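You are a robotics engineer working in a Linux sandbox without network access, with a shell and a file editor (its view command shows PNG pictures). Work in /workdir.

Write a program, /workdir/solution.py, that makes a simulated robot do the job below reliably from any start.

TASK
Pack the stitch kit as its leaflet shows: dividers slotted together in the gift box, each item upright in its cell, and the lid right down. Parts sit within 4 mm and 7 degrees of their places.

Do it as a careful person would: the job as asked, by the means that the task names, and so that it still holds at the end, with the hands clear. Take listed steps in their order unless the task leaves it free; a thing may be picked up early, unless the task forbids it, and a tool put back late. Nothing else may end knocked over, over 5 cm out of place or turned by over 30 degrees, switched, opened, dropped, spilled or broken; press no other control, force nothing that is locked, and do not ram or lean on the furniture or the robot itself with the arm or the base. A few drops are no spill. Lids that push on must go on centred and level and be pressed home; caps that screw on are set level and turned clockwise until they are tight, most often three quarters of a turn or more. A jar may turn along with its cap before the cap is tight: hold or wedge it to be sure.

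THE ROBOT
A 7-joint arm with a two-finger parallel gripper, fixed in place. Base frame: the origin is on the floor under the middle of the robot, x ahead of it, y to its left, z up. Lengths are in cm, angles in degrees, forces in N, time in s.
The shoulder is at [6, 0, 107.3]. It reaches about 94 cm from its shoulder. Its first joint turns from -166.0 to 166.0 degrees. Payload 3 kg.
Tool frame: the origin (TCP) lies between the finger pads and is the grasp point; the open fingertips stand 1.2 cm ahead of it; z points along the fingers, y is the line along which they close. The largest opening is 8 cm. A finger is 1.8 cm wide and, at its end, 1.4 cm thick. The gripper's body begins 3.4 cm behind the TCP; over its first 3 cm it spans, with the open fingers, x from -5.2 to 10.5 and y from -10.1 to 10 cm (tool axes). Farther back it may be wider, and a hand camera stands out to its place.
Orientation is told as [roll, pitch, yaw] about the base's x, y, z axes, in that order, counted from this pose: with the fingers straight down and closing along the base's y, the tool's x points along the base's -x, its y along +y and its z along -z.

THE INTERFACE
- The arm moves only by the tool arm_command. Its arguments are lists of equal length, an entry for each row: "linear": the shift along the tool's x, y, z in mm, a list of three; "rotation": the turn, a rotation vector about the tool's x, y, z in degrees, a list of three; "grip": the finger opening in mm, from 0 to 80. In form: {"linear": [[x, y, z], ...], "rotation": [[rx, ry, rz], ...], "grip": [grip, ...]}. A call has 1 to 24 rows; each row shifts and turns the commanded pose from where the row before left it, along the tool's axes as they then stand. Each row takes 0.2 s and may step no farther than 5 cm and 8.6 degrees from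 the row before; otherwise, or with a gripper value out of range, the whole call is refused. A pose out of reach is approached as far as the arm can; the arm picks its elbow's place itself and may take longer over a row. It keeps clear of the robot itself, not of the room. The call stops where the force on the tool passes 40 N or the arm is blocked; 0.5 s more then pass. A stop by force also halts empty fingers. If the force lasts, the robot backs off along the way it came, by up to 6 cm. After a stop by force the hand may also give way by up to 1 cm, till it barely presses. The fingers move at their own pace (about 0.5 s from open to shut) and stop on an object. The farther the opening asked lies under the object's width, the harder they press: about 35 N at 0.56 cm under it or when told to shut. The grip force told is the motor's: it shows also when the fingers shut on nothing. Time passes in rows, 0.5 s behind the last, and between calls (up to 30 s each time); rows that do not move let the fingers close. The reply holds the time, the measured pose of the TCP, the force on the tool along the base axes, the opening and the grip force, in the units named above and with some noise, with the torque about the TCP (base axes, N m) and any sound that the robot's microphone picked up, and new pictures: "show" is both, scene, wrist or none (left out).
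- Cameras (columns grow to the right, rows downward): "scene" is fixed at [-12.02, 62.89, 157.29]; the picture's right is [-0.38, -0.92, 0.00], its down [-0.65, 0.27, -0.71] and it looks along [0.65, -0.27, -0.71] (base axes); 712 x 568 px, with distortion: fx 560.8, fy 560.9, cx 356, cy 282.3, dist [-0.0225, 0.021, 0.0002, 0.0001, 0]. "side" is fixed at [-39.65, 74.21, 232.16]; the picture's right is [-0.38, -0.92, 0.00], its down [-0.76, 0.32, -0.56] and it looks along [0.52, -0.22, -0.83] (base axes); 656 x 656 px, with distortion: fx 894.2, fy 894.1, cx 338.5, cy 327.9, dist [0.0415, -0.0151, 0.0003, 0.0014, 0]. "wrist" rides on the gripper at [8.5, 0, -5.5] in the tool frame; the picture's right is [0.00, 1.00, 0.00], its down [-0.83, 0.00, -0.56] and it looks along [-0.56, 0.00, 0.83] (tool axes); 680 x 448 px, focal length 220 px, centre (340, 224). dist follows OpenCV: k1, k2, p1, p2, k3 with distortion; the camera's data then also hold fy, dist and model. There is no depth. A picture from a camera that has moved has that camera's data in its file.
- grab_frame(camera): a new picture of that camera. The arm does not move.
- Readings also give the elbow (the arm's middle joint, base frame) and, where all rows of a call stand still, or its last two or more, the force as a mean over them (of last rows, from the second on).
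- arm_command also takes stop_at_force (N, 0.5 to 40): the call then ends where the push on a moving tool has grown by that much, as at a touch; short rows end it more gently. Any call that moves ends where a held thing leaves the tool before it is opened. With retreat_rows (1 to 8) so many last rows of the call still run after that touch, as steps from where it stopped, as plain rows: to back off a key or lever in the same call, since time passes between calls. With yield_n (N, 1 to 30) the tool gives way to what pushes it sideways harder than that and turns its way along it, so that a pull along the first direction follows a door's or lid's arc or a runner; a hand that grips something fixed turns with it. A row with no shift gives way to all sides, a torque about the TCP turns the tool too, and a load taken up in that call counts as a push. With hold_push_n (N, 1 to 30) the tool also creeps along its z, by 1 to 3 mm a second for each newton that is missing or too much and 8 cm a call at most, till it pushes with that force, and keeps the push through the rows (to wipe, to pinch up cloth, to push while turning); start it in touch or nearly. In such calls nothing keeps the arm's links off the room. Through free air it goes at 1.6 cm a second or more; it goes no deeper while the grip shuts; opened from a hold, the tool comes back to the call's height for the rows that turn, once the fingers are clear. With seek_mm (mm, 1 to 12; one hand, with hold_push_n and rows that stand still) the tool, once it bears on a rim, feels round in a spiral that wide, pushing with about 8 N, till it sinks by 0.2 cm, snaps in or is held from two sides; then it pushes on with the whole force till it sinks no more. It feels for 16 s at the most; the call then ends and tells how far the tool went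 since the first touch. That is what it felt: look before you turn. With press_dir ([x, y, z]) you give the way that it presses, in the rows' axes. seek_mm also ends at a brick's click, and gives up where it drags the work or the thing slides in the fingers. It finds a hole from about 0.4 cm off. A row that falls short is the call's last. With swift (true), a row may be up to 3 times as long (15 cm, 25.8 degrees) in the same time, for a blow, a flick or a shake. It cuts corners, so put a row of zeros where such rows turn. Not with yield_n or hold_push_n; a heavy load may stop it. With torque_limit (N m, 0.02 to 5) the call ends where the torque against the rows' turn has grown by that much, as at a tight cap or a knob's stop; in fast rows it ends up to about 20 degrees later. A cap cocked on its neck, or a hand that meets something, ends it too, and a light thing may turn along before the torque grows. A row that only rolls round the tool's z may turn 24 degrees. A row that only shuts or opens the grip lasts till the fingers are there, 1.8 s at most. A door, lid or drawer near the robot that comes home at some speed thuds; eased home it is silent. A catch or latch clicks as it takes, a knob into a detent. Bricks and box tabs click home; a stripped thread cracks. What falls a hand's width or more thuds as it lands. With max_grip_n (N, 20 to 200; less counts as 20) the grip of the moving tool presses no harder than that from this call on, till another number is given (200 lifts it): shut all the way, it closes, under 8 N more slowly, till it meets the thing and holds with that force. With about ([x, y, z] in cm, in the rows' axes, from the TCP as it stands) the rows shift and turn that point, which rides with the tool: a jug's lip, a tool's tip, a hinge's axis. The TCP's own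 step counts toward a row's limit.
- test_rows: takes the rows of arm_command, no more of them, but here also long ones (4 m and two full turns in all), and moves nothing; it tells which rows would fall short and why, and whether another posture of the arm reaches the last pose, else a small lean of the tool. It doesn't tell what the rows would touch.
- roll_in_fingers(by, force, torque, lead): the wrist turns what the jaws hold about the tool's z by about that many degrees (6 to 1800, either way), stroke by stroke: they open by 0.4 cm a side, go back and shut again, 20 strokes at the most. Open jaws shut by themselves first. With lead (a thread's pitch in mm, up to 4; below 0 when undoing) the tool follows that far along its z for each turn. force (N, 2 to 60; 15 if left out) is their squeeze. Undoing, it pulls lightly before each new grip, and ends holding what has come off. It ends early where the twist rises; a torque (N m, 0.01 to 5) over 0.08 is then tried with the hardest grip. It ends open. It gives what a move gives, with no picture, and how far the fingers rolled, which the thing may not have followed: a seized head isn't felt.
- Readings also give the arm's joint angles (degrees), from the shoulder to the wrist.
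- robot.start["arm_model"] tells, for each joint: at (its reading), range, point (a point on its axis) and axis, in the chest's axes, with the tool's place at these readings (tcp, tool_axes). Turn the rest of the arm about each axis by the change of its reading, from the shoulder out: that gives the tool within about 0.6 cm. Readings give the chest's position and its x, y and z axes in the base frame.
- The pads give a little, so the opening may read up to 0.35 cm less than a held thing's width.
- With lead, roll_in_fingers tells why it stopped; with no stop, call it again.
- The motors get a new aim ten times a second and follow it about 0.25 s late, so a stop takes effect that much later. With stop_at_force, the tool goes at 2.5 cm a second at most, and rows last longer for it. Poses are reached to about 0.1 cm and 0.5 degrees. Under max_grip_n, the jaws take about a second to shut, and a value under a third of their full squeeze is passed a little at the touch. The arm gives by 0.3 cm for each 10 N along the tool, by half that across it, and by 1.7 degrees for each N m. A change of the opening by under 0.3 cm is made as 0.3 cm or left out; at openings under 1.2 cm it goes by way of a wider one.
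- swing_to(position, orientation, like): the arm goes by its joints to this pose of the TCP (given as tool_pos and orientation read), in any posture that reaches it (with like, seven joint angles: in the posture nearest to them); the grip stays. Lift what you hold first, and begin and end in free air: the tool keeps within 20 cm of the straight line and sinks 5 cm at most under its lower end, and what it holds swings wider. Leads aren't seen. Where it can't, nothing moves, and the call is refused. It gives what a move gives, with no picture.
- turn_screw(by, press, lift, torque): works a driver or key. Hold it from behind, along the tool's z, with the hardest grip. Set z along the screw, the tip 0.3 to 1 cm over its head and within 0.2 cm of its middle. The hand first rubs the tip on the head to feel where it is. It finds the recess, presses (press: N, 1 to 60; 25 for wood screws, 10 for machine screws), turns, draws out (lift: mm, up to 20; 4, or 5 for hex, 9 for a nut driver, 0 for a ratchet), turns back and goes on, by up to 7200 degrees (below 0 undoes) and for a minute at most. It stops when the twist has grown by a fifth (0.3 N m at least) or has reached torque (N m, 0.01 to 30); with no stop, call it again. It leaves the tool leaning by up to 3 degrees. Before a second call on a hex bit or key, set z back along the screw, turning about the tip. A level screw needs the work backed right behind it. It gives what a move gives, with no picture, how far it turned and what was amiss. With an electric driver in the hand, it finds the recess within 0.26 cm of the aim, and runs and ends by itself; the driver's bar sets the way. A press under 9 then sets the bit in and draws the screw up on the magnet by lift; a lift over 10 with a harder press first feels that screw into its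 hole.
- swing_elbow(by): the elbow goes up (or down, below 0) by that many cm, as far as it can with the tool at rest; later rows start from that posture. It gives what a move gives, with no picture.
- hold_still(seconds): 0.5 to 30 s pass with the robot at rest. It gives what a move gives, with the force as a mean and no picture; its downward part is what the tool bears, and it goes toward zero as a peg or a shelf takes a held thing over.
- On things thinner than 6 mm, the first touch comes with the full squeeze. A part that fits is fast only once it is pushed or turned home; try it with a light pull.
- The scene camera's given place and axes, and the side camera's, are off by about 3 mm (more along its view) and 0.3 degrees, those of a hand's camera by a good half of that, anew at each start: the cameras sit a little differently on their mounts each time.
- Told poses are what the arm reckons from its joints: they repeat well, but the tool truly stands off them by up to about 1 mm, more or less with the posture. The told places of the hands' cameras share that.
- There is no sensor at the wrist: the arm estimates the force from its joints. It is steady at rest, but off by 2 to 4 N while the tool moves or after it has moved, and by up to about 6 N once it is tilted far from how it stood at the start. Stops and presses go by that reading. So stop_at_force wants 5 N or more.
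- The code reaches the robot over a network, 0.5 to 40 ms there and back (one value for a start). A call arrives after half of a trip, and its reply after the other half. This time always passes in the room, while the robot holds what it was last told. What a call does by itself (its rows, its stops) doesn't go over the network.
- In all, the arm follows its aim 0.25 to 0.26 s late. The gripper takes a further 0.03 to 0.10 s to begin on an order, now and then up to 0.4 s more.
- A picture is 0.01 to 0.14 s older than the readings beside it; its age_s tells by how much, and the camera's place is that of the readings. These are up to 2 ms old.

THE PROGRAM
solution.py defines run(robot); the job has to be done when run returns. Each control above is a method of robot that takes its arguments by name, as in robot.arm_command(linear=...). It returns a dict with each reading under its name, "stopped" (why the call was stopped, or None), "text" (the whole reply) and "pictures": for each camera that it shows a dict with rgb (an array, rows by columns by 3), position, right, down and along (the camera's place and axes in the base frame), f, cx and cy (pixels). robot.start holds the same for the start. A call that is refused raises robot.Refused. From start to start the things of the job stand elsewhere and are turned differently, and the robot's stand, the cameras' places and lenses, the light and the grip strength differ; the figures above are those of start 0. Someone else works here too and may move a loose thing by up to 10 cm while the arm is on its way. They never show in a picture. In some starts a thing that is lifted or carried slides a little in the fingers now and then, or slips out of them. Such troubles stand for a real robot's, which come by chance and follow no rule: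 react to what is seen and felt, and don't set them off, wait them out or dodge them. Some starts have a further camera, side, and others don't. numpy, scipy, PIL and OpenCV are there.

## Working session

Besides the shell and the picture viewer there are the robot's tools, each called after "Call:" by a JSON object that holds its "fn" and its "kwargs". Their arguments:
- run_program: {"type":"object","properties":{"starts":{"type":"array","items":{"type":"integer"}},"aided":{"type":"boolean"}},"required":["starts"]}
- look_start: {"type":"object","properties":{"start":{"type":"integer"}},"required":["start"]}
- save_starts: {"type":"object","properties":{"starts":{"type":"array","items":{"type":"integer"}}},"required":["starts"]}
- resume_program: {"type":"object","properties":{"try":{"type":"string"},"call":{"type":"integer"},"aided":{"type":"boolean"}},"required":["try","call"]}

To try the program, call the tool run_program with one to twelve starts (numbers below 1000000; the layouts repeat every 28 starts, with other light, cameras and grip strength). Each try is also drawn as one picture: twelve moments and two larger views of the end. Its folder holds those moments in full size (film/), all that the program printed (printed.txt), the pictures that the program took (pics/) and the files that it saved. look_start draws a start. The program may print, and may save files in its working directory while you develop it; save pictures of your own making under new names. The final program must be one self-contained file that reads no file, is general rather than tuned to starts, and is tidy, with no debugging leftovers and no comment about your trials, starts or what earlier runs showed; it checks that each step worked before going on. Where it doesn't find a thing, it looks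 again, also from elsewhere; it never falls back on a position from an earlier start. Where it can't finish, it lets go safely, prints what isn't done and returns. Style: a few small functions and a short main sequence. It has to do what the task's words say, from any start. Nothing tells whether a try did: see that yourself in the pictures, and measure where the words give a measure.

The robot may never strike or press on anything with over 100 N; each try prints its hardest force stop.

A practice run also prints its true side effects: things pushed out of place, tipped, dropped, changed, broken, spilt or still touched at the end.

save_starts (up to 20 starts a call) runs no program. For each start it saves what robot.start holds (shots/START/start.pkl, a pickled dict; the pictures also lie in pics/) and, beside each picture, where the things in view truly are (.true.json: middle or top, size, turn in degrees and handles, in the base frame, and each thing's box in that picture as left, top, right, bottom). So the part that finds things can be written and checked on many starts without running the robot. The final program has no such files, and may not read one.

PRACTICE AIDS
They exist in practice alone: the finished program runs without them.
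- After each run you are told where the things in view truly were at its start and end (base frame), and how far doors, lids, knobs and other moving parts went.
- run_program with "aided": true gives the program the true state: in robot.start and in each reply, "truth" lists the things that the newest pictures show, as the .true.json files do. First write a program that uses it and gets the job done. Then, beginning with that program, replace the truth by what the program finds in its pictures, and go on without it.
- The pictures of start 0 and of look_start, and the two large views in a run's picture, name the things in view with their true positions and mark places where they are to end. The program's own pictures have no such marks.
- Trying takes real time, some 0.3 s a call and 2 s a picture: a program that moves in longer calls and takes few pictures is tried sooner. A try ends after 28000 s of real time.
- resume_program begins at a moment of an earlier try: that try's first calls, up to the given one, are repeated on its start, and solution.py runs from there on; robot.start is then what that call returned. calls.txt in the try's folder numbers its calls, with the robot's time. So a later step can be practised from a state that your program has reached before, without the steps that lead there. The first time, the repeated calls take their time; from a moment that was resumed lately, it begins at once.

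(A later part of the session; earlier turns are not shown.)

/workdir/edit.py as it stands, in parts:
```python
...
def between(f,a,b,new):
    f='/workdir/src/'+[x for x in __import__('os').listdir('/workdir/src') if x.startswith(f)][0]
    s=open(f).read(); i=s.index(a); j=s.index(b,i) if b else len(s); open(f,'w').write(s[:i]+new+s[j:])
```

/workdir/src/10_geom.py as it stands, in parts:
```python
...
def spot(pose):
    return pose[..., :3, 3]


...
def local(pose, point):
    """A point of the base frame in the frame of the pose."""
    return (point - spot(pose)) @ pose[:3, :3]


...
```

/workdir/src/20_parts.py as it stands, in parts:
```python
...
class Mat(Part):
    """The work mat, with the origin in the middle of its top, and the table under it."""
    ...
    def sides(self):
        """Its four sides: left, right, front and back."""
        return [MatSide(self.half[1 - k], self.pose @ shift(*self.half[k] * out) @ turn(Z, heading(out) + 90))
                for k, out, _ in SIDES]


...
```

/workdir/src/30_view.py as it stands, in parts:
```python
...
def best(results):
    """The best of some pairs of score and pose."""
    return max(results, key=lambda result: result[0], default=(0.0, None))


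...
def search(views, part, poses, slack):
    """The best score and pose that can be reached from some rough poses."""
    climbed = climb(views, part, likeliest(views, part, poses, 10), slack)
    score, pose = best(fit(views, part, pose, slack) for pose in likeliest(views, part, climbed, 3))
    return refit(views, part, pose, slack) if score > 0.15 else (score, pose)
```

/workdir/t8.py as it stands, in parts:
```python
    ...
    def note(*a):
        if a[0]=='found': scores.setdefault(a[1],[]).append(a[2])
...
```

```bash
cd /workdir && cat src/50_arm.py src/60_moves.py
```

```text
# ---------------------------------------------------------------- the arm

DOWN = turn(Y, 180)
CAMERA_MOUNT = shift(8.5, 0, -5.5) @ turn(Y, -34.22) @ turn(Z, 90)
TIP = 1.2    # the fingertips stand this far ahead of the TCP
FINGER_HULLS = [corners((-0.9, 0.9), (0, 1.4), (-0.55, 1.0)),
                np.vstack([corners((-0.9, 0.9), (0.8, 1.4), [-0.55]), corners((-1.05, 1.05), (1.0, 2.65), [-2.3])]),
                corners((-1.05, 1.05), (0, 2.65), (-3.5, -2.3))]
PALM_HULL = corners((-2, 2), (-10.2, 10.2), (-5, -3.4))
FINGER = np.vstack([corners(span(-0.9, 0.9, 0.3), span(0, 1.4, 0.28), [TIP]),
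                    *(corners(span(-x, x, 0.6), (y - 1.4, y), [z]) for x, y, z in (
                        (0.9, 1.4, 0.6), (0.9, 1.4, 0), (0.9, 1.4, -0.55), (0.95, 1.7, -1), (1, 2, -1.4),
                        (1, 2.3, -1.85), (1.05, 2.65, -2.3), (1.05, 2.65, -3)))])
# the rest of the hand as balls: x, y, z and radius
BALLS = np.vstack([np.insert(points, 3, radius, axis=1) for points, radius in (
    (corners((-1.2, 1.2), span(-9.4, 9.4, 1.2), [-4.4]), 1.1), (corners([0], span(-7.5, 7.5, 2.5), [-7.5]), 3.2),
    (corners((-4.6, -3), span(-3, 3, 1.5), [-4.7]), 0.8), (corners((6, 8, 9.8), (-1.6, 0, 1.6), [-4.8]), 0.8),
    (corners([10], (-1, 1), [-6.5]), 1.5), (corners([0], [0], span(-27, -11, 4)), 5.8))])
WRIST_RADIUS = 7


def hand_points(opening):
    """The hand as balls in the tool frame: their middles and radii."""
    finger = FINGER + opening / 2 * Y
    return np.vstack([finger, finger * (1, -1, 1), BALLS[:, :3]]), np.concatenate([np.zeros(2 * len(finger)), BALLS[:, 3]])


def hand_pose(point, yaw, lean=(0, 0, 0)):
    """The tool pointing down with the camera looking along yaw, then leant by a rotation vector."""
    return shift(*point) @ turn(lean) @ turn(Z, yaw) @ DOWN


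def yaw_and_lean(pose):
    """The inverse of hand_pose, with the yaw in the range over which the wrist turns."""
    lean = swing(-Z, pose[:3, 2])
    middle = heading(spot(pose) - SHOULDER) + 45
    yaw = heading((inv(lean) @ pose @ DOWN)[:3, 0])
    return (yaw - middle + 180) % 360 - 180 + middle, rotation_vector(lean)


def wrist_of(poses):
    """Where the wrist joint is: behind the tool, and beside its axis towards the shoulder."""
    axis = poses[..., :3, 2]
    behind = spot(poses) - 20.7 * axis
    inward = SHOULDER - behind
    return behind + 8.8 * unit(inward - (inward * axis).sum(-1, keepdims=True) * axis)


def in_reach(poses):
    """Whether the arm need not stretch fully, nor turn its last joint to the end."""
    axis, across = poses[..., :3, 2], poses[..., :3, 0]
    looking = across[..., 2:] * axis / (axis[..., 2:] - 1.001) - across
    twist = (heading(looking.T) - heading((wrist_of(poses) - SHOULDER).T) - 45 + 180) % 360 - 180
    return (norm(wrist_of(poses) - SHOULDER, axis=-1) < 70.7) & (np.abs(twist) < 138) & (axis[..., 2] < -0.4)


def path_between(start, goal, step):
    """Poses from start to goal, near enough to each other for one row each."""
    a, b = (np.hstack([spot(pose), *yaw_and_lean(pose)]) for pose in (start, goal))
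    count = int(max(norm((b - a)[:3]) / step, (abs(b[3] - a[3]) + norm((b - a)[4:])) / 8.2)) + 1
    return [hand_pose(p[:3], p[3], p[4:]) for p in np.linspace(a, b, count + 1)[1:]]


def backed(hand, distance):
    """The hand drawn back upward, along its pads."""
    return shift(*distance * unit(Z - hand[2, 1] * hand[:3, 1])) @ hand


class Arm:
    """Moves the tool to poses in the base frame and takes calibrated wrist pictures."""

    def __init__(self, robot):
        self.robot, self.grip, self.mount, self.gains = robot, 8.0, CAMERA_MOUNT, None
        self.read(robot.start)
        self.aim = self.pose
        self.bias = spot(self.pose - told_camera(robot.start["pictures"]["wrist"]) @ inv(CAMERA_MOUNT))

    def read(self, reply):
        self.reply, self.width = reply, reply["gripper_width"]
        self.pose = shift(*reply["tool_pos"])
        self.pose[:3, :3] = Rotation.from_euler("xyz", reply["orientation"], degrees=True).as_matrix() @ DOWN[:3, :3]

    def move(self, *goals, grip=None, step=4.5, rest=0, show="none", **options):
        """Go through the goals; returns whether the last was reached without a stop."""
        self.grip = self.grip if grip is None else float(np.clip(grip, 0, 8))
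        poses = [self.aim]
        for goal in goals:
            poses += path_between(poses[-1], goal, step)
        rows = [inv(a) @ b for a, b in zip(poses, poses[1:])] + [np.eye(4)] * rest
        for first in range(0, len(rows), 24):
            chunk = rows[first:first + 24]
            self.read(self.robot.arm_command(
                linear=[(10 * spot(row)).tolist() for row in chunk],
                rotation=[rotation_vector(row).tolist() for row in chunk], grip=[10 * self.grip] * len(chunk),
                show=show if first + 24 >= len(rows) else "none", **options))
            if self.reply["stopped"] or any(key.startswith("out of reach") for key in self.reply):
                self.aim = self.pose
                return False
        self.aim = poses[-1]
        return True

        self.move(grip=opening, rest=3)

    def trim(self, goal, step=1.0, **options):
        """Go to a goal nearby, making up for what the tool stands off its aim."""
        self.aim = self.pose
        return self.move(goal, step=step, rest=2, **options)

    def touch(self, goal, force=8):
        """Go slowly towards a goal and stop at a touch; returns how far the tool is then above it."""
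        self.trim(goal, 0.4, stop_at_force=force)
        return self.pose[2, 3] - goal[2, 3]

    def look(self, *goals, grip=None):
        """Go through the goals, come to rest and take a wrist picture."""
        self.move(*goals, grip=grip, rest=2, show="wrist")
        if "wrist" not in (self.reply.get("pictures") or {}):
            self.move(rest=1, show="wrist")
        picture = self.reply["pictures"]["wrist"]
        self.pose = shift(*self.bias) @ told_camera(picture) @ inv(CAMERA_MOUNT)
        view = View(picture, self.pose @ self.mount, self.gains)
        fingers = [(hull + self.width / 2 * Y) * (1, side, 1) for hull in FINGER_HULLS for side in (-1, 1)]
        for hull in [PALM_HULL, *fingers]:
            view.free[view.covered(apply(self.pose, hull), 4)] = 0
        return view

    def calibrate(self):
        """Find how the camera sits on the hand from where the open pads show; returns whether they showed well."""
        self.move(grip=8, rest=3, show="wrist")
        view = View(self.reply["pictures"]["wrist"], CAMERA_MOUNT)
        score, seen_at = fit([view], Pads(self.width), np.eye(4), (0.3, 0.3, 0.3, 0.1, 0.1, 0.15), (12, 9, 6, 4, 3, 2, 2))
        note("calibrated", score, pv(seen_at))
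        self.mount = inv(seen_at) @ CAMERA_MOUNT
        return score > 0.85


# ---------------------------------------------------------------- looking, carrying and taking hold

SURVEY = [(-36, -3, 20), (-30, -13, 10), (-15, -3, 20), (2, -3, 20), (13, -11, 10), (25, -3, 20)]    # over the mat: x, y, lean
PLAY = 0.8    # how much wider than a thing the fingers open
STRAIGHT = np.eye(4)
IN_FINGERS = np.array([0.3, 0.02, 0.3, 0.1, 4, 0.1])


class Hold(NamedTuple):
    """A way to take a part: the hand's pose in its frame, its width there, and how the closing fingers turn it."""
    grip: np.ndarray
    width: float
    askew: np.ndarray = STRAIGHT

    def hand(self, part):
        return part.pose @ self.askew @ self.grip


def grip_at(point, slant=0):
    """The hand in a part's frame: at a point, closing along y, its camera raised by a slant about y."""
    return shift(*point) @ turn(Y, slant) @ DOWN


class Worker:
    """The arm at the bench. load is the part in the fingers, and hold how it is held."""

    def __init__(self, robot):
        self.arm, self.bench = Arm(robot), Bench()
        self.load = self.hold = None

    def room(self, hands, opening, *but):
        """For each hand pose, its least distance from the things; far below zero if it is out of reach."""
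        room, usable = np.full(len(hands), -99.0), in_reach(hands)
        points, radii = hand_points(opening)
        points = np.concatenate([apply(hands[usable], points), wrist_of(hands[usable])[:, None]], axis=1)
        room[usable] = (self.bench.clearance(points, self.load, *but) - [*radii, WRIST_RADIUS]).min(1)
        return room

    def first_free(self, hands, opening, margin, *but):
        """The index of the first of some hand poses that leaves a margin, or None."""
        for first in range(0, len(hands), 40):
            free = self.room(hands[first:first + 40], opening, *but) > margin
            if free.any():
                return first + free.argmax()
        return None

    def raised(self, hand):
        """The hand pose, lifted till the hand and its load clear the box."""
        points, radii = hand_points(self.arm.grip)
        lowest = min(apply(hand, points)[:, 2] - radii)
        for hull in self.load.hulls() if self.load else ():
            lowest = min(lowest, *apply(hand @ inv(self.hold.grip), hull)[:, 2])
        return shift(z=max(0, self.bench.box.pose[2, 3] + 1.5 - lowest)) @ hand

    def route(self, goal):
        """Poses that lead to a goal: clear of the leaflet, and with an item round the box rather than over it."""
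        def cost(route):
            hands = np.array([hand for a, b in zip(route, route[1:]) for hand in path_between(a, b, 2)])
            room = self.room(hands[::2], self.arm.grip)
            over_box = self.bench.in_box(spot(hands), 2).sum() * isinstance(self.load, Item)
            return len(hands) + 6 * over_box - 100 * room[room > -99].min(initial=1) + 5 * (room == -99).sum()

        start, end, box = self.raised(self.arm.aim), self.raised(goal), self.bench.box.pose
        first, last = local(box, spot(start))[0], local(box, spot(end))[0]
        ways = [[], [(first, -18)], [(last, -18)], [(first, -18), (last, -18)]]
        if isinstance(self.load, Item):
            ways += [[*corner, (last, y)] for x in (-14, 14) for y in (-9, 9) for corner in ([], [(x, y)], [(x, -y), (x, y)])]
        routes = [[start, *(shift(*(box @ (x, y, 0, 1) - end[:, 3])[:2]) @ end for x, y in way), end] for way in ways]
        return min(routes, key=cost) + [goal]

    def look(self, hand):
        return self.arm.look(*self.route(hand), grip=None if self.load else 8)

    def look_down(self, point, height, lean=0):
        """A picture from above a point, or from as near there as the hand can get."""
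        ahead, inward = heading(self.bench.box.pose[:3, 1]), unit((SHOULDER - point) * (1, 1, 0))
        turns = np.array([turn(Z, ahead + yaw) @ turn(Y, lean - less) @ DOWN @ shift(*-spot(CAMERA_MOUNT))
                          for less in (0, 15) for yaw in (0, 45, -45, 90, -80, 135, 170)])
        hands = placed(point + height * Z + np.outer((2, 5, 8, 13, 20), inward), turns)
        index = self.first_free(hands, 8, 1)
        if index is None:
            raise Unfinished("the camera cannot be brought over the bench")
        return self.look(hands[index])

    def survey_views(self, aside=(0, 0)):
        """Pictures of the whole bench."""
        bench = self.bench
        frame = bench.box.pose if bench.mat.pose is None else bench.mat.pose @ shift(z=Box.height)
        return [self.look_down(spot(frame @ shift(x, y) @ shift(*aside)), 23, lean) for x, y, lean in SURVEY]

    def look_for(self, part):
        """Survey the bench, from other places each time, till a part is found; take in what else has moved."""
        bench = self.bench
        for aside in ((4, -3), (-5, -6), (0, 4)):
            views = self.survey_views(aside)
            seen = bench.follow(views, bench.box)
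            bench.survey(views, [other for other in bench.parts if other not in (*bench.packed, self.load)])
            if seen and part.pose is not None:
                return
        raise Unfinished(f"the {part.name} cannot be found")

    def measure(self, part, plan):
        """Look at a part from where it will be taken, till it is where it was thought to be."""
        for _ in range(6):
            if part.pose is None:
                self.look_for(part)
            before = part.pose
            if not self.bench.follow([self.look(backed(plan(self, part).hand(part), 6))], part):
                part.pose = None
            elif norm(spot(part.pose - before)) < 0.8:
                return
        raise Unfinished(f"the {part.name} cannot be seen well")

    def take(self, part, plan):
        """Take hold of a part in the way that a plan gives, and lift it."""
        arm = self.arm
        for _ in range(5):
            self.measure(part, plan)
            hold = plan(self, part)
            hand, opening = hold.hand(part), hold.width + PLAY
            near = norm(spot(backed(hand, 6) - arm.aim)) < 1.5 and norm(rotation_vector(inv(hand) @ arm.aim)) < 12
            arm.move(*([] if near else self.route(backed(hand, 6))), backed(hand, 4.5), grip=opening, rest=2)
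            short = arm.touch(hand, 10)
            note("take", part.name, short, pv(hold.grip @ DOWN), pv(hand))
            if short < 0.35 and self.close_on(part, hold):
                arm.move(shift(z=3.5) @ arm.aim, step=1.2)
                return
            arm.set_grip(opening)
            arm.move(backed(arm.aim, 5), step=2)
        raise Unfinished(f"the {part.name} cannot be taken")

    def close_on(self, part, hold):
        """Shut the fingers; returns whether they hold the part."""
        self.arm.set_grip(0)
        miss = inv(hold.hand(part)) @ self.arm.pose
        miss = shift(miss[0, 3], 0, miss[2, 3]) @ turn(Y, rotation_vector(miss)[1])
        self.load, self.hold = part, Hold(hold.grip @ miss, hold.width)
        self.bench.packed = [other for other in self.bench.packed if other is not part]
        note("closed", self.arm.width)
        return self.holding()

    def holding(self):
        """Whether the load is between the fingers; if it is not, it has to be looked for."""
        if self.load and not max(0.1, self.hold.width - 0.7) < self.arm.width < self.hold.width + 0.2:
            note("LOST", self.load.name)
            self.load = None
        return self.load is not None

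    def carried(self):
        self.load.pose = self.arm.pose @ inv(self.hold.grip)
        return self.load

    def look_with_load(self, *goals):
        """A picture at the last of some hand poses, without the load; None if the load has slipped out."""
        part, view = self.load, self.arm.look(*goals)
        if not self.holding():
            part.pose = None
            return None
        if not isinstance(part, Divider):
            as_taken = fit([view], part, self.carried().pose, IN_FINGERS / 6)
            slid = refit([view], part, climb([view], part, part.pose[None], IN_FINGERS)[0], IN_FINGERS)
            note("held", part.name, as_taken[0], pv(inv(part.pose) @ as_taken[1]), slid[0], pv(inv(part.pose) @ slid[1]), "SLID" if slid[0] > 1.4 * as_taken[0] else "")
            if slid[0] > 1.4 * as_taken[0]:
                self.hold = self.hold._replace(grip=inv(slid[1]) @ self.arm.pose)
        return view.without([self.carried()])

    def box_unmoved(self, view, slack):
        """Measure the box in a picture; returns whether it is where it was thought to be."""
        box, before = self.bench.box, self.bench.box.pose
        seen = view is not None and self.bench.follow([view], box)
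        return seen and norm(apply(box.pose - before, corners(*np.outer((10, 3, 0), (-1, 1)))), axis=1).max() < slack

    def bring(self, place):
        """Carry the load to the hand pose by the box that place gives; returns whether it is still held."""
        for attempt in range(6):
            if attempt in (2, 4):
                self.look_for(self.bench.box)
            if self.box_unmoved(self.look_with_load(*self.route(place())), 0.7) or not self.load:
                return self.load is not None
        raise Unfinished("the box cannot be seen well")

    def let_go(self, extra):
        """Open the fingers by a little and draw them off; the part is taken to be where it was held."""
        self.carried()
        self.arm.set_grip(self.arm.width + extra)
        self.load = None
        self.arm.move(backed(self.arm.aim, 3), step=1)

    def put_down(self, poses, margin=0.3):
        """Set the load down at the first of some poses that leaves the hand room; returns whether it got there."""
        part, arm = self.load, self.arm
        index = self.first_free(poses @ self.hold.grip, self.hold.width + 1.5, margin)
        if index is None:
            raise Unfinished(f"there is no room to put the {part.name} down")
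        if self.look_with_load(*self.route(shift(z=3) @ poses[index] @ self.hold.grip)) is None:
            return False
        hand = poses[index] @ self.hold.grip
        short = arm.touch(shift(z=-0.2) @ hand, 6)
        note("put down", part.name, short, pv(poses[index]))
        self.let_go(1.2)
        return True
```

```bash
cd /workdir && cat src/70_job.py dev_tail.py mk.sh off.py t8.py summ.py edit.py
```

```text
# ---------------------------------------------------------------- the steps of the job

SLANTS = (0, -8, 8, -16, 16)
END_FOR_END = yaws(180, 360)


def look_round(worker):
    """Find the box in the room's cameras, then everything on the bench in the wrist camera."""
    arm, bench = worker.arm, worker.bench
    room_views = ([View(arm.robot.grab_frame(camera="scene")["pictures"]["scene"])] for _ in range(2))
    own_views = ([arm.look(turn(Z, yaw) @ hand_pose((50, 0, 118), 0))] for yaw in (45, 0, -45, 90))
    if not any(bench.spot_box(views, 80 * Z, 100, [0]) for views in itertools.chain(room_views, own_views)):
        raise Unfinished("the box cannot be found")
    for x in (0, -12, 12):
        arm.move(bench.box.pose @ hand_pose((x, -8, 17), 90, (-20, 0, 0)))
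        if arm.calibrate():
            break
    views = worker.survey_views()
    if not bench.spot_box(views, spot(bench.box.pose), 12.5, (-3, 0, 3)):
        raise Unfinished("the box cannot be found")
    beside_box = apply(bench.box.pose, corners((-22, -19, -16, 16), span(-12, 10, 2), [-Box.height]))
    arm.gains = grey_gains(np.concatenate([view.colours_at(beside_box) for view in views]))
    for view in views:
        view.balance(arm.gains)
    bench.spot_furniture(views)
    note("box", pv(bench.box.pose), "mat", pv(inv(bench.box.pose) @ bench.mat.pose), bench.mat.half, "leaflet", pv(inv(bench.box.pose) @ bench.leaflet.pose), arm.gains)
    bench.survey(views, bench.parts)
    bench.stands = [Stand(divider) for divider in bench.dividers if divider.pose is not None]


def inspect(worker, part, slack):
    """Look down at a part's seat and measure the part there; returns its pose in the seat's frame, or None."""
    bench = worker.bench
    view = worker.look_down(spot(bench.seat(part) @ shift(y=3 * isinstance(part, Divider))), 14)
    bench.follow([view], bench.box)
    views = bench.apart([view], part)
    score, pose = refit(views, part, bench.seat(part), slack)
    if score < SURE:
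        score, pose = best([(1.1 * score, pose), search(views, part, bench.seat(part)[None], slack)])
    note("inspect", part.name, score, pv(inv(bench.seat(part)) @ pose))
    part.pose = pose if score > FOUND else None
    return inv(bench.seat(part)) @ pose if score > FOUND else None


def seats_within_reach(worker, part, grip):
    """The seat of a divider or the lid, either way round, if the hand can bring it there."""
    seats = worker.bench.seat(part) @ END_FOR_END
    return seats[in_reach(seats @ turn(Z, 22) @ grip) & (worker.room(seats @ grip, 1.2, part) > 0)]


def hand_at_seat(worker, offset):
    """The hand pose that holds the divider or lid at an offset from its seat."""
    seats = seats_within_reach(worker, worker.load, worker.hold.grip)
    if not len(seats):
        raise Unfinished("the box is out of reach")
    return seats[0] @ offset @ worker.hold.grip


def divider_plan(worker, divider):
    """The long divider is held in the middle, a short one beside its slot."""
    for slant, offset in itertools.product(SLANTS, (0, 2.6, -2.6) if divider.half_length > 6 else (2.6, -2.6)):
        grips = END_FOR_END @ grip_at((offset, 0, 1.3), slant)
        rooms = worker.room(divider.pose @ grips, divider.thickness + PLAY, divider)
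        if rooms.max() > 0.1 and len(seats_within_reach(worker, divider, grips[0])):
            return Hold(grips[rooms.argmax()], divider.thickness)
    raise Unfinished(f"the fingers cannot get at the {divider.name}")


def slot_in(worker):
    """Lower the held divider askew between the walls, square it, and push it down; returns whether it got there."""
    def hand(height, yaw=0):
        return hand_at_seat(worker, shift(z=height) @ turn(Z, yaw))

    arm, entered = worker.arm, 2.5 if worker.load.half_length > 6 else 3.55
    if not worker.bring(lambda: hand(5.4, 22)) or arm.touch(hand(entered, 22)) > 0.25:
        return False
    if not worker.box_unmoved(worker.look_with_load(hand(entered)), 1):
        return False
    arm.trim(hand(entered - 0.2))
    short = arm.touch(hand(-0.2))
    if 0.45 < short < 1.7:
        short = arm.touch(hand(-0.2), 18)
    note("slot", short, pv(inv(hand(0)) @ arm.pose))
    return short < 0.6


def pack_divider(worker, divider):
    arm, bench = worker.arm, worker.bench
    for _ in range(5):
        worker.take(divider, divider_plan)
        taken_from = divider.pose
        if slot_in(worker):
            worker.let_go(1.0)
            error = inspect(worker, divider, (0.2, 0.2, 0.1, 1, 0.5, 1))
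            if error is not None and norm(spot(error)) < 0.35 and tilt_of(error) < 5:
                bench.packed.append(divider)
                return
        elif worker.holding():
            arm.move(shift(z=3) @ arm.aim, step=1)
            worker.put_down(taken_from[None], -0.5)
    raise Unfinished(f"the {divider.name} does not go in")


def release_pose(worker, item, grip):
    """The lowest hand pose over an item's seat at which the fingers can open.

    None unless the item is held by just its top, as the fingers cannot follow it into its cell.
    """
    if apply(grip, FINGER)[:, 2].min() < item.half_height - 1.25 or grip[2, 2] > -0.95:
        return None
    turns = np.array([turn(Z, yaw - heading(grip[:3, 1])) for yaw in (180, 90, 270, 0)])
    hands = worker.bench.seat(item) @ placed(np.outer(span(0.1, 3, 0.1), Z), turns) @ grip
    index = worker.first_free(hands, item.thickness + 0.8, 0.25, item)
    return None if index is None else hands[index]


def standing_tilt(item, grip):
    """How nearly upright an item that is held so can be set down before the hand meets the ground."""
    points, radii = hand_points(item.thickness + 1.5)
    away = turn(Z, heading(grip[:3, 2]) + 180)
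    for tilt in (0, 6, 12, 18, 24):
        pose = item.resting(-tilt) @ inv(away)
        if min(apply(pose @ grip, points)[:, 2] - radii) > 0.35:
            return tilt, pose
    return None, None


def item_grips(worker, item):
    """Pairs of cost and grip: by the top, or else so that the item can be stood on the mat, or at least moved."""
    tilt, small = tilt_of(item.pose), item.radius < 1
    for slant in SLANTS[:1 if small else None] if tilt < 4 else ():
        grip = grip_at((0, 0, item.half_height + TIP - (0.95 if small else 0.7)), slant)
        if release_pose(worker, item, grip) is not None:
            yield abs(slant) / 4, grip
    for slant, rise, back in itertools.product(range(-132, 133, 6), (0, 0.5, 1), (0, 0.5, 1)):
        grip = grip_at((0, 0, rise * (item.half_height - 0.4)), slant) @ shift(z=-back)
        if abs(abs(slant) - tilt) < 60:
            left = standing_tilt(item, grip)[0]
            yield 10 + (60 + abs(abs(slant) - 90) if left is None else left + abs(slant) / 6) + 3 * (rise + back), grip


def item_plan(worker, item):
    """The grip of least cost that leaves room for the fingers, turned about the item's axis as suits best."""
    spins = yaws(180 if tilt_of(item.pose) > 45 else 15, 360)
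    chosen = (np.inf, None)
    for cost, grip in sorted(item_grips(worker, item), key=lambda option: option[0]):
        if cost < chosen[0]:
            hands = item.pose @ spins @ grip
            rooms = worker.room(hands, item.thickness + PLAY, item)
            index = np.argmax(np.minimum(rooms, 0.6) - 0.05 * hands[:, :2, 0] @ unit(spot(item.pose) - SHOULDER)[:2])
            cost += 40 * max(0.25 - rooms[index], 0)
            if rooms[index] > 0 and cost < chosen[0]:
                chosen = cost, spins[index] @ grip
    if chosen[1] is None:
        raise Unfinished(f"the fingers cannot get at the {item.name}")
    note("plan", item.name, chosen[0])
    return Hold(chosen[1], item.thickness)


def park(worker):
    """Stand the held item on a free spot of the mat; if the grip does not allow that, lay it there."""
    bench, item = worker.bench, worker.load
    tilt, pose = standing_tilt(item, worker.hold.grip)
    if tilt is None:
        pose = item.resting(item.lying) @ turn(Z, 180 - heading(worker.hold.grip[:3, 2] * (-1, -1, 1)))
    points = bench.grid(2, -6)
    free = np.minimum(bench.clearance(points + 1.5 * Z, item, bench.mat), 8) * ~bench.in_box(points)
    points = points[np.argsort(np.abs(norm(points - SHOULDER, axis=1) - 66) / 10 - free)[:20:2]]
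    hand_yaw = yaw_and_lean(pose @ worker.hold.grip)[0]
    ahead = heading(SHOULDER - points[0]) if tilt is None else heading(points[0] - SHOULDER) - hand_yaw
    turns = np.array([turn(Z, ahead + yaw) for yaw in (0, 30, -30, 60, -60, 90, -90, 130, 170)])
    if worker.put_down(placed(points, turns @ pose)):
        rest = item.resting(item.lying if tilt is None else 0)
        bench.update(item, shift(*bench.ground(spot(item.pose)[None])[0]) @ turn(Z, heading(item.pose[:3, 2])) @ rest)


def drop_in(worker):
    """Lower the held item into its cell as far as the fingers go, and let it down; returns whether it did."""
    arm, item = worker.arm, worker.load

    def hand():
        pose = release_pose(worker, item, worker.hold.grip)
        return worker.raised(arm.aim) if pose is None else pose

    while release_pose(worker, item, worker.hold.grip) is not None and worker.bring(lambda: worker.raised(hand())):
        arm.trim(worker.raised(hand()))
        short = arm.touch(hand())
        note("drop", item.name, short, pv(inv(worker.bench.seat(item)) @ worker.carried().pose))
        if short < 0.4 and release_pose(worker, item, worker.hold.grip) is not None:
            worker.let_go(0.5)
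            return True
        arm.move(worker.raised(arm.aim), step=1)
        break
    return False


def nudge(worker, item):
    """Slide an item to its seat with the shut fingertips on its top."""
    arm, bench = worker.arm, worker.bench
    way = spot(bench.seat(item) - item.pose) * (1, 1, 0)
    start = shift(*spot(item.pose) - 0.5 * way + (item.half_height + TIP) * Z)
    hands = start @ turn(Z, heading(bench.box.pose[:3, 1])) @ yaws(90, 360) @ DOWN
    hand = hands[np.argmax(np.minimum(worker.room(hands, 0, item), 0.4))]
    arm.move(*worker.route(shift(z=3) @ hand), grip=0, rest=2)
    if arm.touch(shift(z=-0.3) @ hand, 6) < 0.6:
        arm.move(rest=3, hold_push_n=7)
        arm.trim(shift(*way + 0.1 * unit(way)) @ arm.pose, 0.15, hold_push_n=7)
        note("nudged", way, arm.reply["ft_force"], arm.reply["tool_pos"])
    arm.trim(shift(z=4) @ arm.pose)


def seated(worker, item):
    """Whether an item is seen to stand on its seat; one that is a little off is slid there."""
    for slack in (0.26, 0.26, 0.3, 0.36, None):
        error = inspect(worker, item, UPRIGHT)
        if error is None or slack is None or norm(spot(error)) > 1.8:
            return False
        if norm(spot(error)) < slack:
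            return True
        nudge(worker, item)
    return False


def pack_item(worker, item):
    for _ in range(7):
        worker.take(item, item_plan)
        if drop_in(worker):
            if seated(worker, item):
                worker.bench.packed.append(item)
                return
        elif worker.holding():
            park(worker)
    raise Unfinished(f"the {item.name} does not go in")


def lid_plan(worker, lid):
    """Take the lid by its knot, leaning the hand as little as the reach allows."""
    leans = itertools.product(range(-16, 17, 8), range(-28, 29, 4))
    for slant, roll in sorted(leans, key=lambda lean: abs(lean[0]) + abs(lean[1])):
        grips, askew = END_FOR_END @ grip_at((0, 0, 1.45), slant), shift(z=1.45) @ turn(X, roll) @ shift(z=-1.45)
        rooms = worker.room(lid.pose @ askew @ grips, lid.thickness + PLAY, lid)
        if rooms.max() > 0.5 and len(seats_within_reach(worker, lid, grips[0])):
            note("lid plan", slant, roll)
            return Hold(grips[rooms.argmax()], lid.thickness, askew)
    raise Unfinished("the lid is out of reach")


def put_lid_on(worker):
    arm, bench, lid = worker.arm, worker.bench, worker.bench.lid
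    for x, y in ((0, 0), (0, 0), (0, 0.15), (0, -0.15), (0.15, 0), (-0.15, 0), (0, 0)):
        if not worker.holding():
            worker.take(lid, lid_plan)
        beside = 11 * np.sign(local(hand_at_seat(worker, STRAIGHT) @ inv(worker.hold.grip), spot(arm.pose))[0] + 1e-3)
        if not worker.bring(lambda: hand_at_seat(worker, shift(beside, 0, 4.5))):
            continue
        arm.move(hand_at_seat(worker, shift(x, y, 3)), rest=2)
        arm.trim(hand_at_seat(worker, shift(x, y, 2.2)))
        short = arm.touch(hand_at_seat(worker, shift(x, y, -0.3)), 10)
        note("lid", short, pv(inv(hand_at_seat(worker, STRAIGHT)) @ arm.pose))
        if short > 1.1:
            arm.move(shift(z=2.5) @ arm.aim, step=1)
            continue
        arm.touch(hand_at_seat(worker, shift(x, y, -1.0)), 22)
        worker.let_go(1.2)
        view = worker.look_down(spot(bench.box.pose @ shift(y=-8)), 16)
        score, lid.pose = refit([view], lid, bench.seat(lid), (0.3, 0.3, 0.3, 1, 1, 1))
        note("lid on", score, pv(inv(bench.seat(lid)) @ lid.pose))
        if score > FOUND and norm(spot(lid.pose - bench.seat(lid))) < 0.4 and tilt_of(lid.pose) < 1.5:
            return
    raise Unfinished("the lid does not go down")


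def run(robot):
    worker = Worker(robot)
    try:
        look_round(worker)
        for divider in worker.bench.dividers:
            pack_divider(worker, divider)
        for item in worker.bench.items:
            pack_item(worker, item)
        put_lid_on(worker)
        print("The kit is packed.")
    except Unfinished as trouble:
        print(f"Not done: {trouble}.")
    worker.arm.move(shift(z=8) @ worker.arm.aim, grip=8)


import pickle as _pk, builtins as _bi
_notes=[]
def note(*a):
    _notes.append(f"[{len(_L.log)-1}] "+" ".join(np.array2string(x,precision=2,suppress_small=True) if isinstance(x,np.ndarray) else f"{x:.2f}" if isinstance(x,(float,np.floating)) else str(x) for x in a))
class _Log:
    def __init__(s,robot):
        s._r=robot; s.start=robot.start; s.Refused=robot.Refused; s.log=[]; s._add('start',{},robot.start)
    def _add(s,n,k,r):
        d={a:b for a,b in r.items() if a!='pictures'}
        d['pictures']={c:{a:b for a,b in p.items() if a!='rgb'} for c,p in (r.get('pictures') or {}).items()}
        s.log.append((n,k,d))
        if r.get('stopped'): _notes.append(f"[{len(s.log)-1}] STOP {r['stopped']} F={r.get('ft_force')} z={r.get('tool_pos')}")
        for a,b in r.items():
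            if a.startswith('out of reach') or 'sound' in a or 'heard' in a: _notes.append(f"[{len(s.log)-1}] {a}: {b}")
    def __getattr__(s,n):
        def f(**k):
            r=getattr(s._r,n)(**k); s._add(n,k,r); return r
        return f
def pv(T): return np.r_[T[:3,3],rotation_vector(T)]
_run=run
def run(robot):
    global _L
    _L=_Log(robot)
    try: _run(_L)
    finally:
        _pk.dump(_L.log,open('log.pkl','wb')); open('notes.txt','w').write("\n".join(_notes)+"\n")
#!/bin/bash
cd /workdir; cat src/*.py > final.py; if [ "$1" = final ]; then sed -e '/^ *note(.*)$/d' final.py > solution.py; else cat final.py dev_tail.py > solution.py; fi
"""dev: offline views of a run"""
import geo,importlib,sys,cv2,numpy as np
import solution as S
from solution import *
from mont import mont
def runviews(d):
    L=geo.runlog(d); P=geo.runpics(d); out={}; k=0; mount=CAMERA_MOUNT
    r0=L[0][2]
    pose0=shift(*r0['tool_pos'])@DOWN; bias=spot(pose0-told_camera(P[0])@inv(CAMERA_MOUNT))
    cal=False
    for i,(n,a,r) in enumerate(L):
        if 'wrist' not in r['pictures']: continue
        p=P[k]; k+=1
        assert np.allclose(p['position'],r['pictures']['wrist']['position'],atol=.02),(i,k)
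        p.update({x:r['pictures']['wrist'][x] for x in ('position','right','down','along')})
        out[i]=(p,r)
    bq=0
    for i,(p,r) in list(out.items())[:6]:
        if r['gripper_width']>7.9:
            q,s=fit([View(p,CAMERA_MOUNT)],Pads(r['gripper_width']),np.eye(4),(0.3,0.3,0.3,0.1,0.1,0.15),(12,9,6,4,3,2,2))
            if q>bq: bq=q; mount=inv(s)@CAMERA_MOUNT
    V={}
    for i,(p,r) in out.items():
        pose=shift(*bias)@told_camera(p)@inv(CAMERA_MOUNT); v=View(p,pose@mount)
        for hull in [PALM_HULL]+[(h+r['gripper_width']/2*Y)*(1,sd,1) for h in FINGER_HULLS for sd in (-1,1)]: v.free[v.covered(apply(pose,hull),4)]=0
        v.tool=pose; v.truth=r.get('truth'); v.width=r['gripper_width']; V[i]=v
    return V
def tp(t): return shift(*t['centre'])@turn(Z,t['yaw'])
def tr(v,name): return [tp(t) for t in v.truth if name in t['name']][0]
def draw(v,things,k=2,crop=None,flip=True):
    im=cv2.resize(v.rgb[...,::-1].astype(np.uint8),None,fx=k,fy=k,interpolation=cv2.INTER_CUBIC); A=[]
    for part,pose in things:
        P=v.project(apply(pose,part.edges(local(pose,v.eye))[:,0])); A.append(P)
        for p in np.clip(P,-99,2000): cv2.circle(im,tuple(np.round((p+.5)*k-.5).astype(int)),1,(255,0,255),-1)
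    if crop:
        P=np.concatenate(A); a=np.maximum(P.min(0)-crop,0)*k; b=(P.max(0)+crop)*k; im=im[int(a[1]):int(b[1]),int(a[0]):int(b[0])]
    return np.ascontiguousarray(im[::-1,::-1] if flip else im)
np.set_printoptions(precision=2,suppress=True,linewidth=160)
def pv(T): return np.r_[T[:3,3],rotation_vector(T)]
def prep(d,idx=None):
    idx=idx or (slice(1,4) if d[:3]=='006' else slice(2,7) if d<'011' else slice(2,8))
    V=runviews(d); T=geo.runlog(d)[0][2]['truth']; views=[V[k] for k in list(V)[idx]]
    b=Bench(); tb=tp(T[0])@shift(z=2.3); b.box.pose=tb
    ring=apply(b.box.pose,corners(span(-25,25,2),span(-14,10,2),[-4.6])); ring=ring[b.box.distance(ring)>3]
    g=grey_gains(np.concatenate([v.colours_at(ring) for v in views]))
    for v in V.values(): v.balance(g)
    b.mat.pose=tb@shift(0,-1.6,-4.6)
    return V,T,views,b
def crop(v,part,pose,col,k=4,m=28):
    c=v.project(spot(pose)).round().astype(int)
    if not(0<c[0]<680 and 0<c[1]<448): return np.zeros((2*m*k,4*m*k,3),np.uint8)
    im=draw(v,[(part,pose)],k,flip=False); mp=cv2.resize(cv2.cvtColor(np.uint8(255*v.colour(col)*(v.free>0)),cv2.COLOR_GRAY2BGR),None,fx=k,fy=k)
    f=lambda a:cv2.getRectSubPix(a,(2*m*k,2*m*k),tuple((c*k).astype(float)))[::-1,::-1]
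    return np.hstack([f(im),f(mp)])
from off import *
import time,sys,multiprocessing as mp
def one(d):
    scores={}
    def note(*a):
        if a[0]=='found': scores.setdefault(a[1],[]).append(a[2])
    S.note=note
    V=runviews(d); T=geo.runlog(d)[0][2]['truth']; views=[V[k] for k in list(V)[slice(1,4) if d[:3]=='006' else slice(2,7) if d<'011' else slice(2,8)]]
    t0=time.time(); b=Bench(); tb=tp(T[0])@shift(z=2.3)
    b.spot_box(views,spot(tb)+.7,5,(-3,0,3))
    ring=apply(b.box.pose, corners((-22, -19, -16, 16), span(-12, 10, 2), [-Box.height]))
    g=grey_gains(np.concatenate([v.colours_at(ring) for v in views]))
    for v in views: v.balance(g)
    b.spot_furniture(views)
    b.survey(views,b.parts)
    o=f"{d} {time.time()-t0:.0f}s box {pv(inv(tb)@b.box.pose)[[0,1,2,5]]} mat {pv(inv(tb)@b.mat.pose)[[0,1,5]]} {b.mat.half} "
    out=[]
    for p in [b.lid,*b.dividers,*b.items]:
        t=[x for x in T if all(w in x['name'] for w in p.name.split())]
        if p.pose is None: out.append(f"{p.name} MISSING"); continue
        s=scores[p.name].pop(0); t=min(t,key=lambda x:norm(spot(p.pose)-x['centre'])) if t else None
        e=norm(spot(p.pose)-t['centre']) if t else 0; ti=tilt_of(p.pose)
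        if s<.55 or e>.35 or ti>1 or (t and t['tilt']>3): out.append(f"{p.name.split()[0]} {s:.2f} e{e:.1f}"+(f" t{ti:.0f}/{t['tilt'] if t else ''}" if ti>1 or (t and t['tilt']>3) else ''))
    return o+'; '.join(out), draw(views[0],[(p,p.pose) for p in [b.mat,b.box,b.lid,*b.dividers,*b.items] if p.pose is not None],1)
if __name__=='__main__':
    import glob,os
    ds=sorted(sum([[os.path.basename(x) for x in glob.glob(f'runs/{a}*')] for a in sys.argv[1:]],[]))
    with mp.Pool(2) as P: R=P.map(one,ds,1)
    for o,_ in R: print(o)
    mont([r[1] for r in R],2,'v/a.png')
import geo,sys,re,numpy as np,glob,os
from solution import *
np.set_printoptions(precision=2,suppress=True,linewidth=160)
def tool(r):
    p=shift(*r['tool_pos']); p[:3,:3]=Rotation.from_euler("xyz",r["orientation"],degrees=True).as_matrix()@DOWN[:3,:3]; return p
def nums(s): return [float(x) for x in re.findall(r'-?\d+\.\d*',s)]
def match(T,name): return [x for x in T if all(w in x['name'] for w in name.split())]
for d in sorted(sum([[os.path.basename(x) for x in glob.glob(f'runs/{a}*')] for a in sys.argv[1:]],[])):
    L=geo.runlog(d); N=open(f'runs/{d}/notes.txt').read().split('\n'); print('==',d,len(L),'calls',open(f'runs/{d}/printed.txt').read().strip()[-300:])
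    T0=L[0][2].get('truth'); out=[]
    for n in N:
        m=re.match(r'\[(\d+)\] +(.*)',n)
        if not m: continue
        i,t=int(m[1]),m[2]; v=nums(t); show=False
        if t.startswith('found'):
            name=re.match(r'found ([a-z ]+) ',t)[1]; show=v[0]<.42 or v[-1]>4
            if T0 and i<12 and len(v)>3 and match(T0,name):
                tb=shift(*T0[0]['centre'])@turn(Z,T0[0]['yaw'])@shift(z=2.3)
                x=min(match(T0,name),key=lambda x:norm(local(tb,np.array(x['centre']))-v[1:4])); e=norm(local(tb,np.array(x['centre']))-v[1:4])
                if e>.6 or abs(x['tilt']-v[-1])>5 or show: show=True; t+=f" ERR {e:.1f} truetilt {x['tilt']}"
        elif t.startswith('follow'): show=v[0]<.3 or norm(v[1:4])>.4
        elif t.startswith('then'): show=v[0]<.3 or norm(v[1:4])>.4
        elif t.startswith('inspect'): show=v[0]<.4 or norm(v[1:4])>.22
        elif t.startswith('take'): show=abs(v[0])>.2 or abs(v[-2])>1 or v[1]<.1
        elif t.startswith('held'): show='SLID' in t
        elif t.startswith('slot'): show=v[0]>.35
        elif t.startswith('drop'): show=abs(v[0])>.2 or v[3]>2.9 or norm(v[4:6])>2
        elif t.startswith('plan'): show=v[0]>1
        elif t.startswith('calibrated'): show=v[0]<.9
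        elif t.startswith('box'): show=False
        elif t.startswith('STOP'): show=True; t=t[:5]+t[13:62]+t[t.index(' F='):]
        else: show=True
        if show: out.append((i,re.sub(r' +',' ',t).replace('-0. ','0 ').replace(' 0. ',' 0 ')))
    last={}; heldat={}
    for i,(n,k,r) in enumerate(L):
        for x in r.get('truth') or []:
            c=np.array(x['centre']); nm=x['name']
            if 'short' in nm: continue
            l=local(tool(r),c); held=i>12 and r['finger_force']>5 and r['gripper_width']<7 and norm(l)<3.5 and abs(l[1])<.5 and 'box' not in nm
            if held:
                tk=[nums(q) for q in N if ' take ' in q and int(q[1:q.index(']')])<=i][-1]
                g=shift(*tk[2:5])@turn(tk[5:8])@DOWN; e=l-spot(inv(g))
                if norm(e)>.3: out.append((i,f"  truth: in hand {nm} off {e} tilt {x['tilt']}"))
                heldat[nm]=i
            elif nm in last and heldat.get(nm,-1)<last[nm][1] and norm(c-last[nm][0])>.25 and ('box' in nm or not(last.get('teal gift box') and norm((c-last['teal gift box'][0])[:2])<10.5)): out.append((i,f"  truth: {nm} moved {c-last[nm][0]} tilt {x['tilt']} yaw {x['yaw']}"))
            last[nm]=(c,i)
    for i,t in sorted(out,key=lambda o:o[0]): print(f' [{i}] {t}')
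def sub(f,a,b,n=1):
    f='/workdir/src/'+[x for x in __import__('os').listdir('/workdir/src') if x.startswith(f)][0]
    s=open(f).read(); assert a in s,(f,a); open(f,'w').write(s.replace(a,b,n))
def between(f,a,b,new):
    f='/workdir/src/'+[x for x in __import__('os').listdir('/workdir/src') if x.startswith(f)][0]
    s=open(f).read(); i=s.index(a); j=s.index(b,i) if b else len(s); open(f,'w').write(s[:i]+new+s[j:])
```

```bash
cd /workdir && export OMP_NUM_THREADS=1 OPENBLAS_NUM_THREADS=1 && python3 - <<'E'
from edit import *
between('40','        sides = [search(views, side','        self.mat = Mat(((right','''        sides = [best([(0.15, side.pose), search(views, side, side.pose @ across, (0, 0.3, 0, 0, 0, 0.5))])
                 for side in self.mat.sides()]
        note("mat", *(score for score, _ in sides))
        front = sides[2][1]
        left, right, _, back = (local(front, spot(pose)) for _, pose in sides)
''')
E
./mk.sh; sed -i 's/        if a\[0\]==.found.: scores/        if a[0]=="mat": scores["mat"]=np.array(a[1:])\n&/; s/{b.mat.half} "/{b.mat.half} {scores['"'"'mat'"'"']} "/' t8.py; time python3 t8.py 006_start2 009_ 010_
```

```text
multiprocessing.pool.RemoteTraceback: 
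"""
Traceback (most recent call last):
  File "/workdir/t8.py", line 25, in one
    return o+'; '.join(out), draw(views[0],[(p,p.pose) for p in [b.mat,b.box,b.lid,*b.dividers,*b.items] if p.pose is not None],1)
                             ~~~~^^^^^^^^^^^^^^^^^^^^^^^^^^^^^^^^^^^^^^^^^^^^^^^^^^^^^^^^^^^^^^^^^^^^^^^^^^^^^^^^^^^^^^^^^^^^^^^^^
  File "/workdir/off.py", line 33, in draw
    P=v.project(apply(pose,part.edges(local(pose,v.eye))[:,0])); A.append(P)
                           ^^^^^^^^^^
AttributeError: 'Mat' object has no attribute 'edges'
"""

The above exception was the direct cause of the following exception:

Traceback (most recent call last):
  File "/workdir/t8.py", line 29, in <module>
    with mp.Pool(2) as P: R=P.map(one,ds,1)
                            ~~~~~^^^^^^^^^^
AttributeError: 'Mat' object has no attribute 'edges'

real	3m57.460s
user	7m6.096s
sys	0m3.060s
```

```bash
cd /workdir && export OMP_NUM_THREADS=1 OPENBLAS_NUM_THREADS=1 && sed -i 's/for p in \[b.mat,b.box,b.lid/for p in [*b.mat.sides(),b.box,b.lid/' t8.py; time python3 t8.py 006_start2 009_ 010_
```

```text
006_start26 47s box [0.03 0.01 0.1  0.09] mat [-1.37 -1.47 -0.01] [40.   16.99] [0.15 0.15 0.52 0.53] long 0.44 e0.1; short 0.43 e0.2; short 0.50 e0.1; short 0.42 e0.1; blue 0.72 e0.1 t90/90; bead 0.60 e0.2 t90/90
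006_start27 52s box [-0.11 -0.04  0.06  0.12] mat [-0.14 -1.59  0.15] [39.97 16.97] [0.37 0.28 0.42 0.74] long 0.46 e0.2; short 0.46 e0.1; red 0.41 e0.4 t90/90; pin 0.48 e25.6 t66/28; thimble 0.63 e10.7 t34/0; black 0.50 e0.3; white 0.68 e0.0 t24/
009_start2 56s box [-0.08  0.07 -0.01  0.08] mat [-0.19 -1.91  0.74] [40.01 17.  ] [0.49 0.5  0.46 0.77] long 0.45 e0.1; short 0.53 e0.1
009_start3 56s box [-0.03 -0.06 -0.04 -0.05] mat [-0.06 -1.57 -0.01] [39.98 16.97] [0.36 0.43 0.42 0.73] short 0.30 e0.1
010_start4 40s box [ 0.12 -0.04 -0.   -0.01] mat [ 0.12 -1.5  -0.07] [39.93 16.97] [0.5  0.47 0.49 0.76] short 0.50 e0.1; green 0.37 e0.7 t90/0; red 0.67 e0.4 t90/90; white 0.67 e0.0 t30/
010_start5 52s box [-0.05  0.06  0.03  0.02] mat [-0.07 -1.4   0.12] [40.04 17.01] [0.26 0.51 0.41 0.86] thimble 0.54 e0.1 t95/96
010_start7 57s box [ 0.05  0.06 -0.05 -0.  ] mat [-0.04 -1.42  0.06] [39.95 16.99] [0.45 0.46 0.41 0.72] long 0.50 e0.1; short 0.44 e0.1; tape 0.63 e0.0 t28/26; white 0.66 e0.0 t27/
010_start8 42s box [0.12 0.09 0.03 0.  ] mat [ 0.17 -1.34 -0.  ] [40.01 17.02] [0.47 0.51 0.63 0.65] purple 0.70 e0.2 t90/90; bead 0.77 e0.4 t90/90
real	3m40.114s
user	6m45.939s
sys	0m3.807s
```

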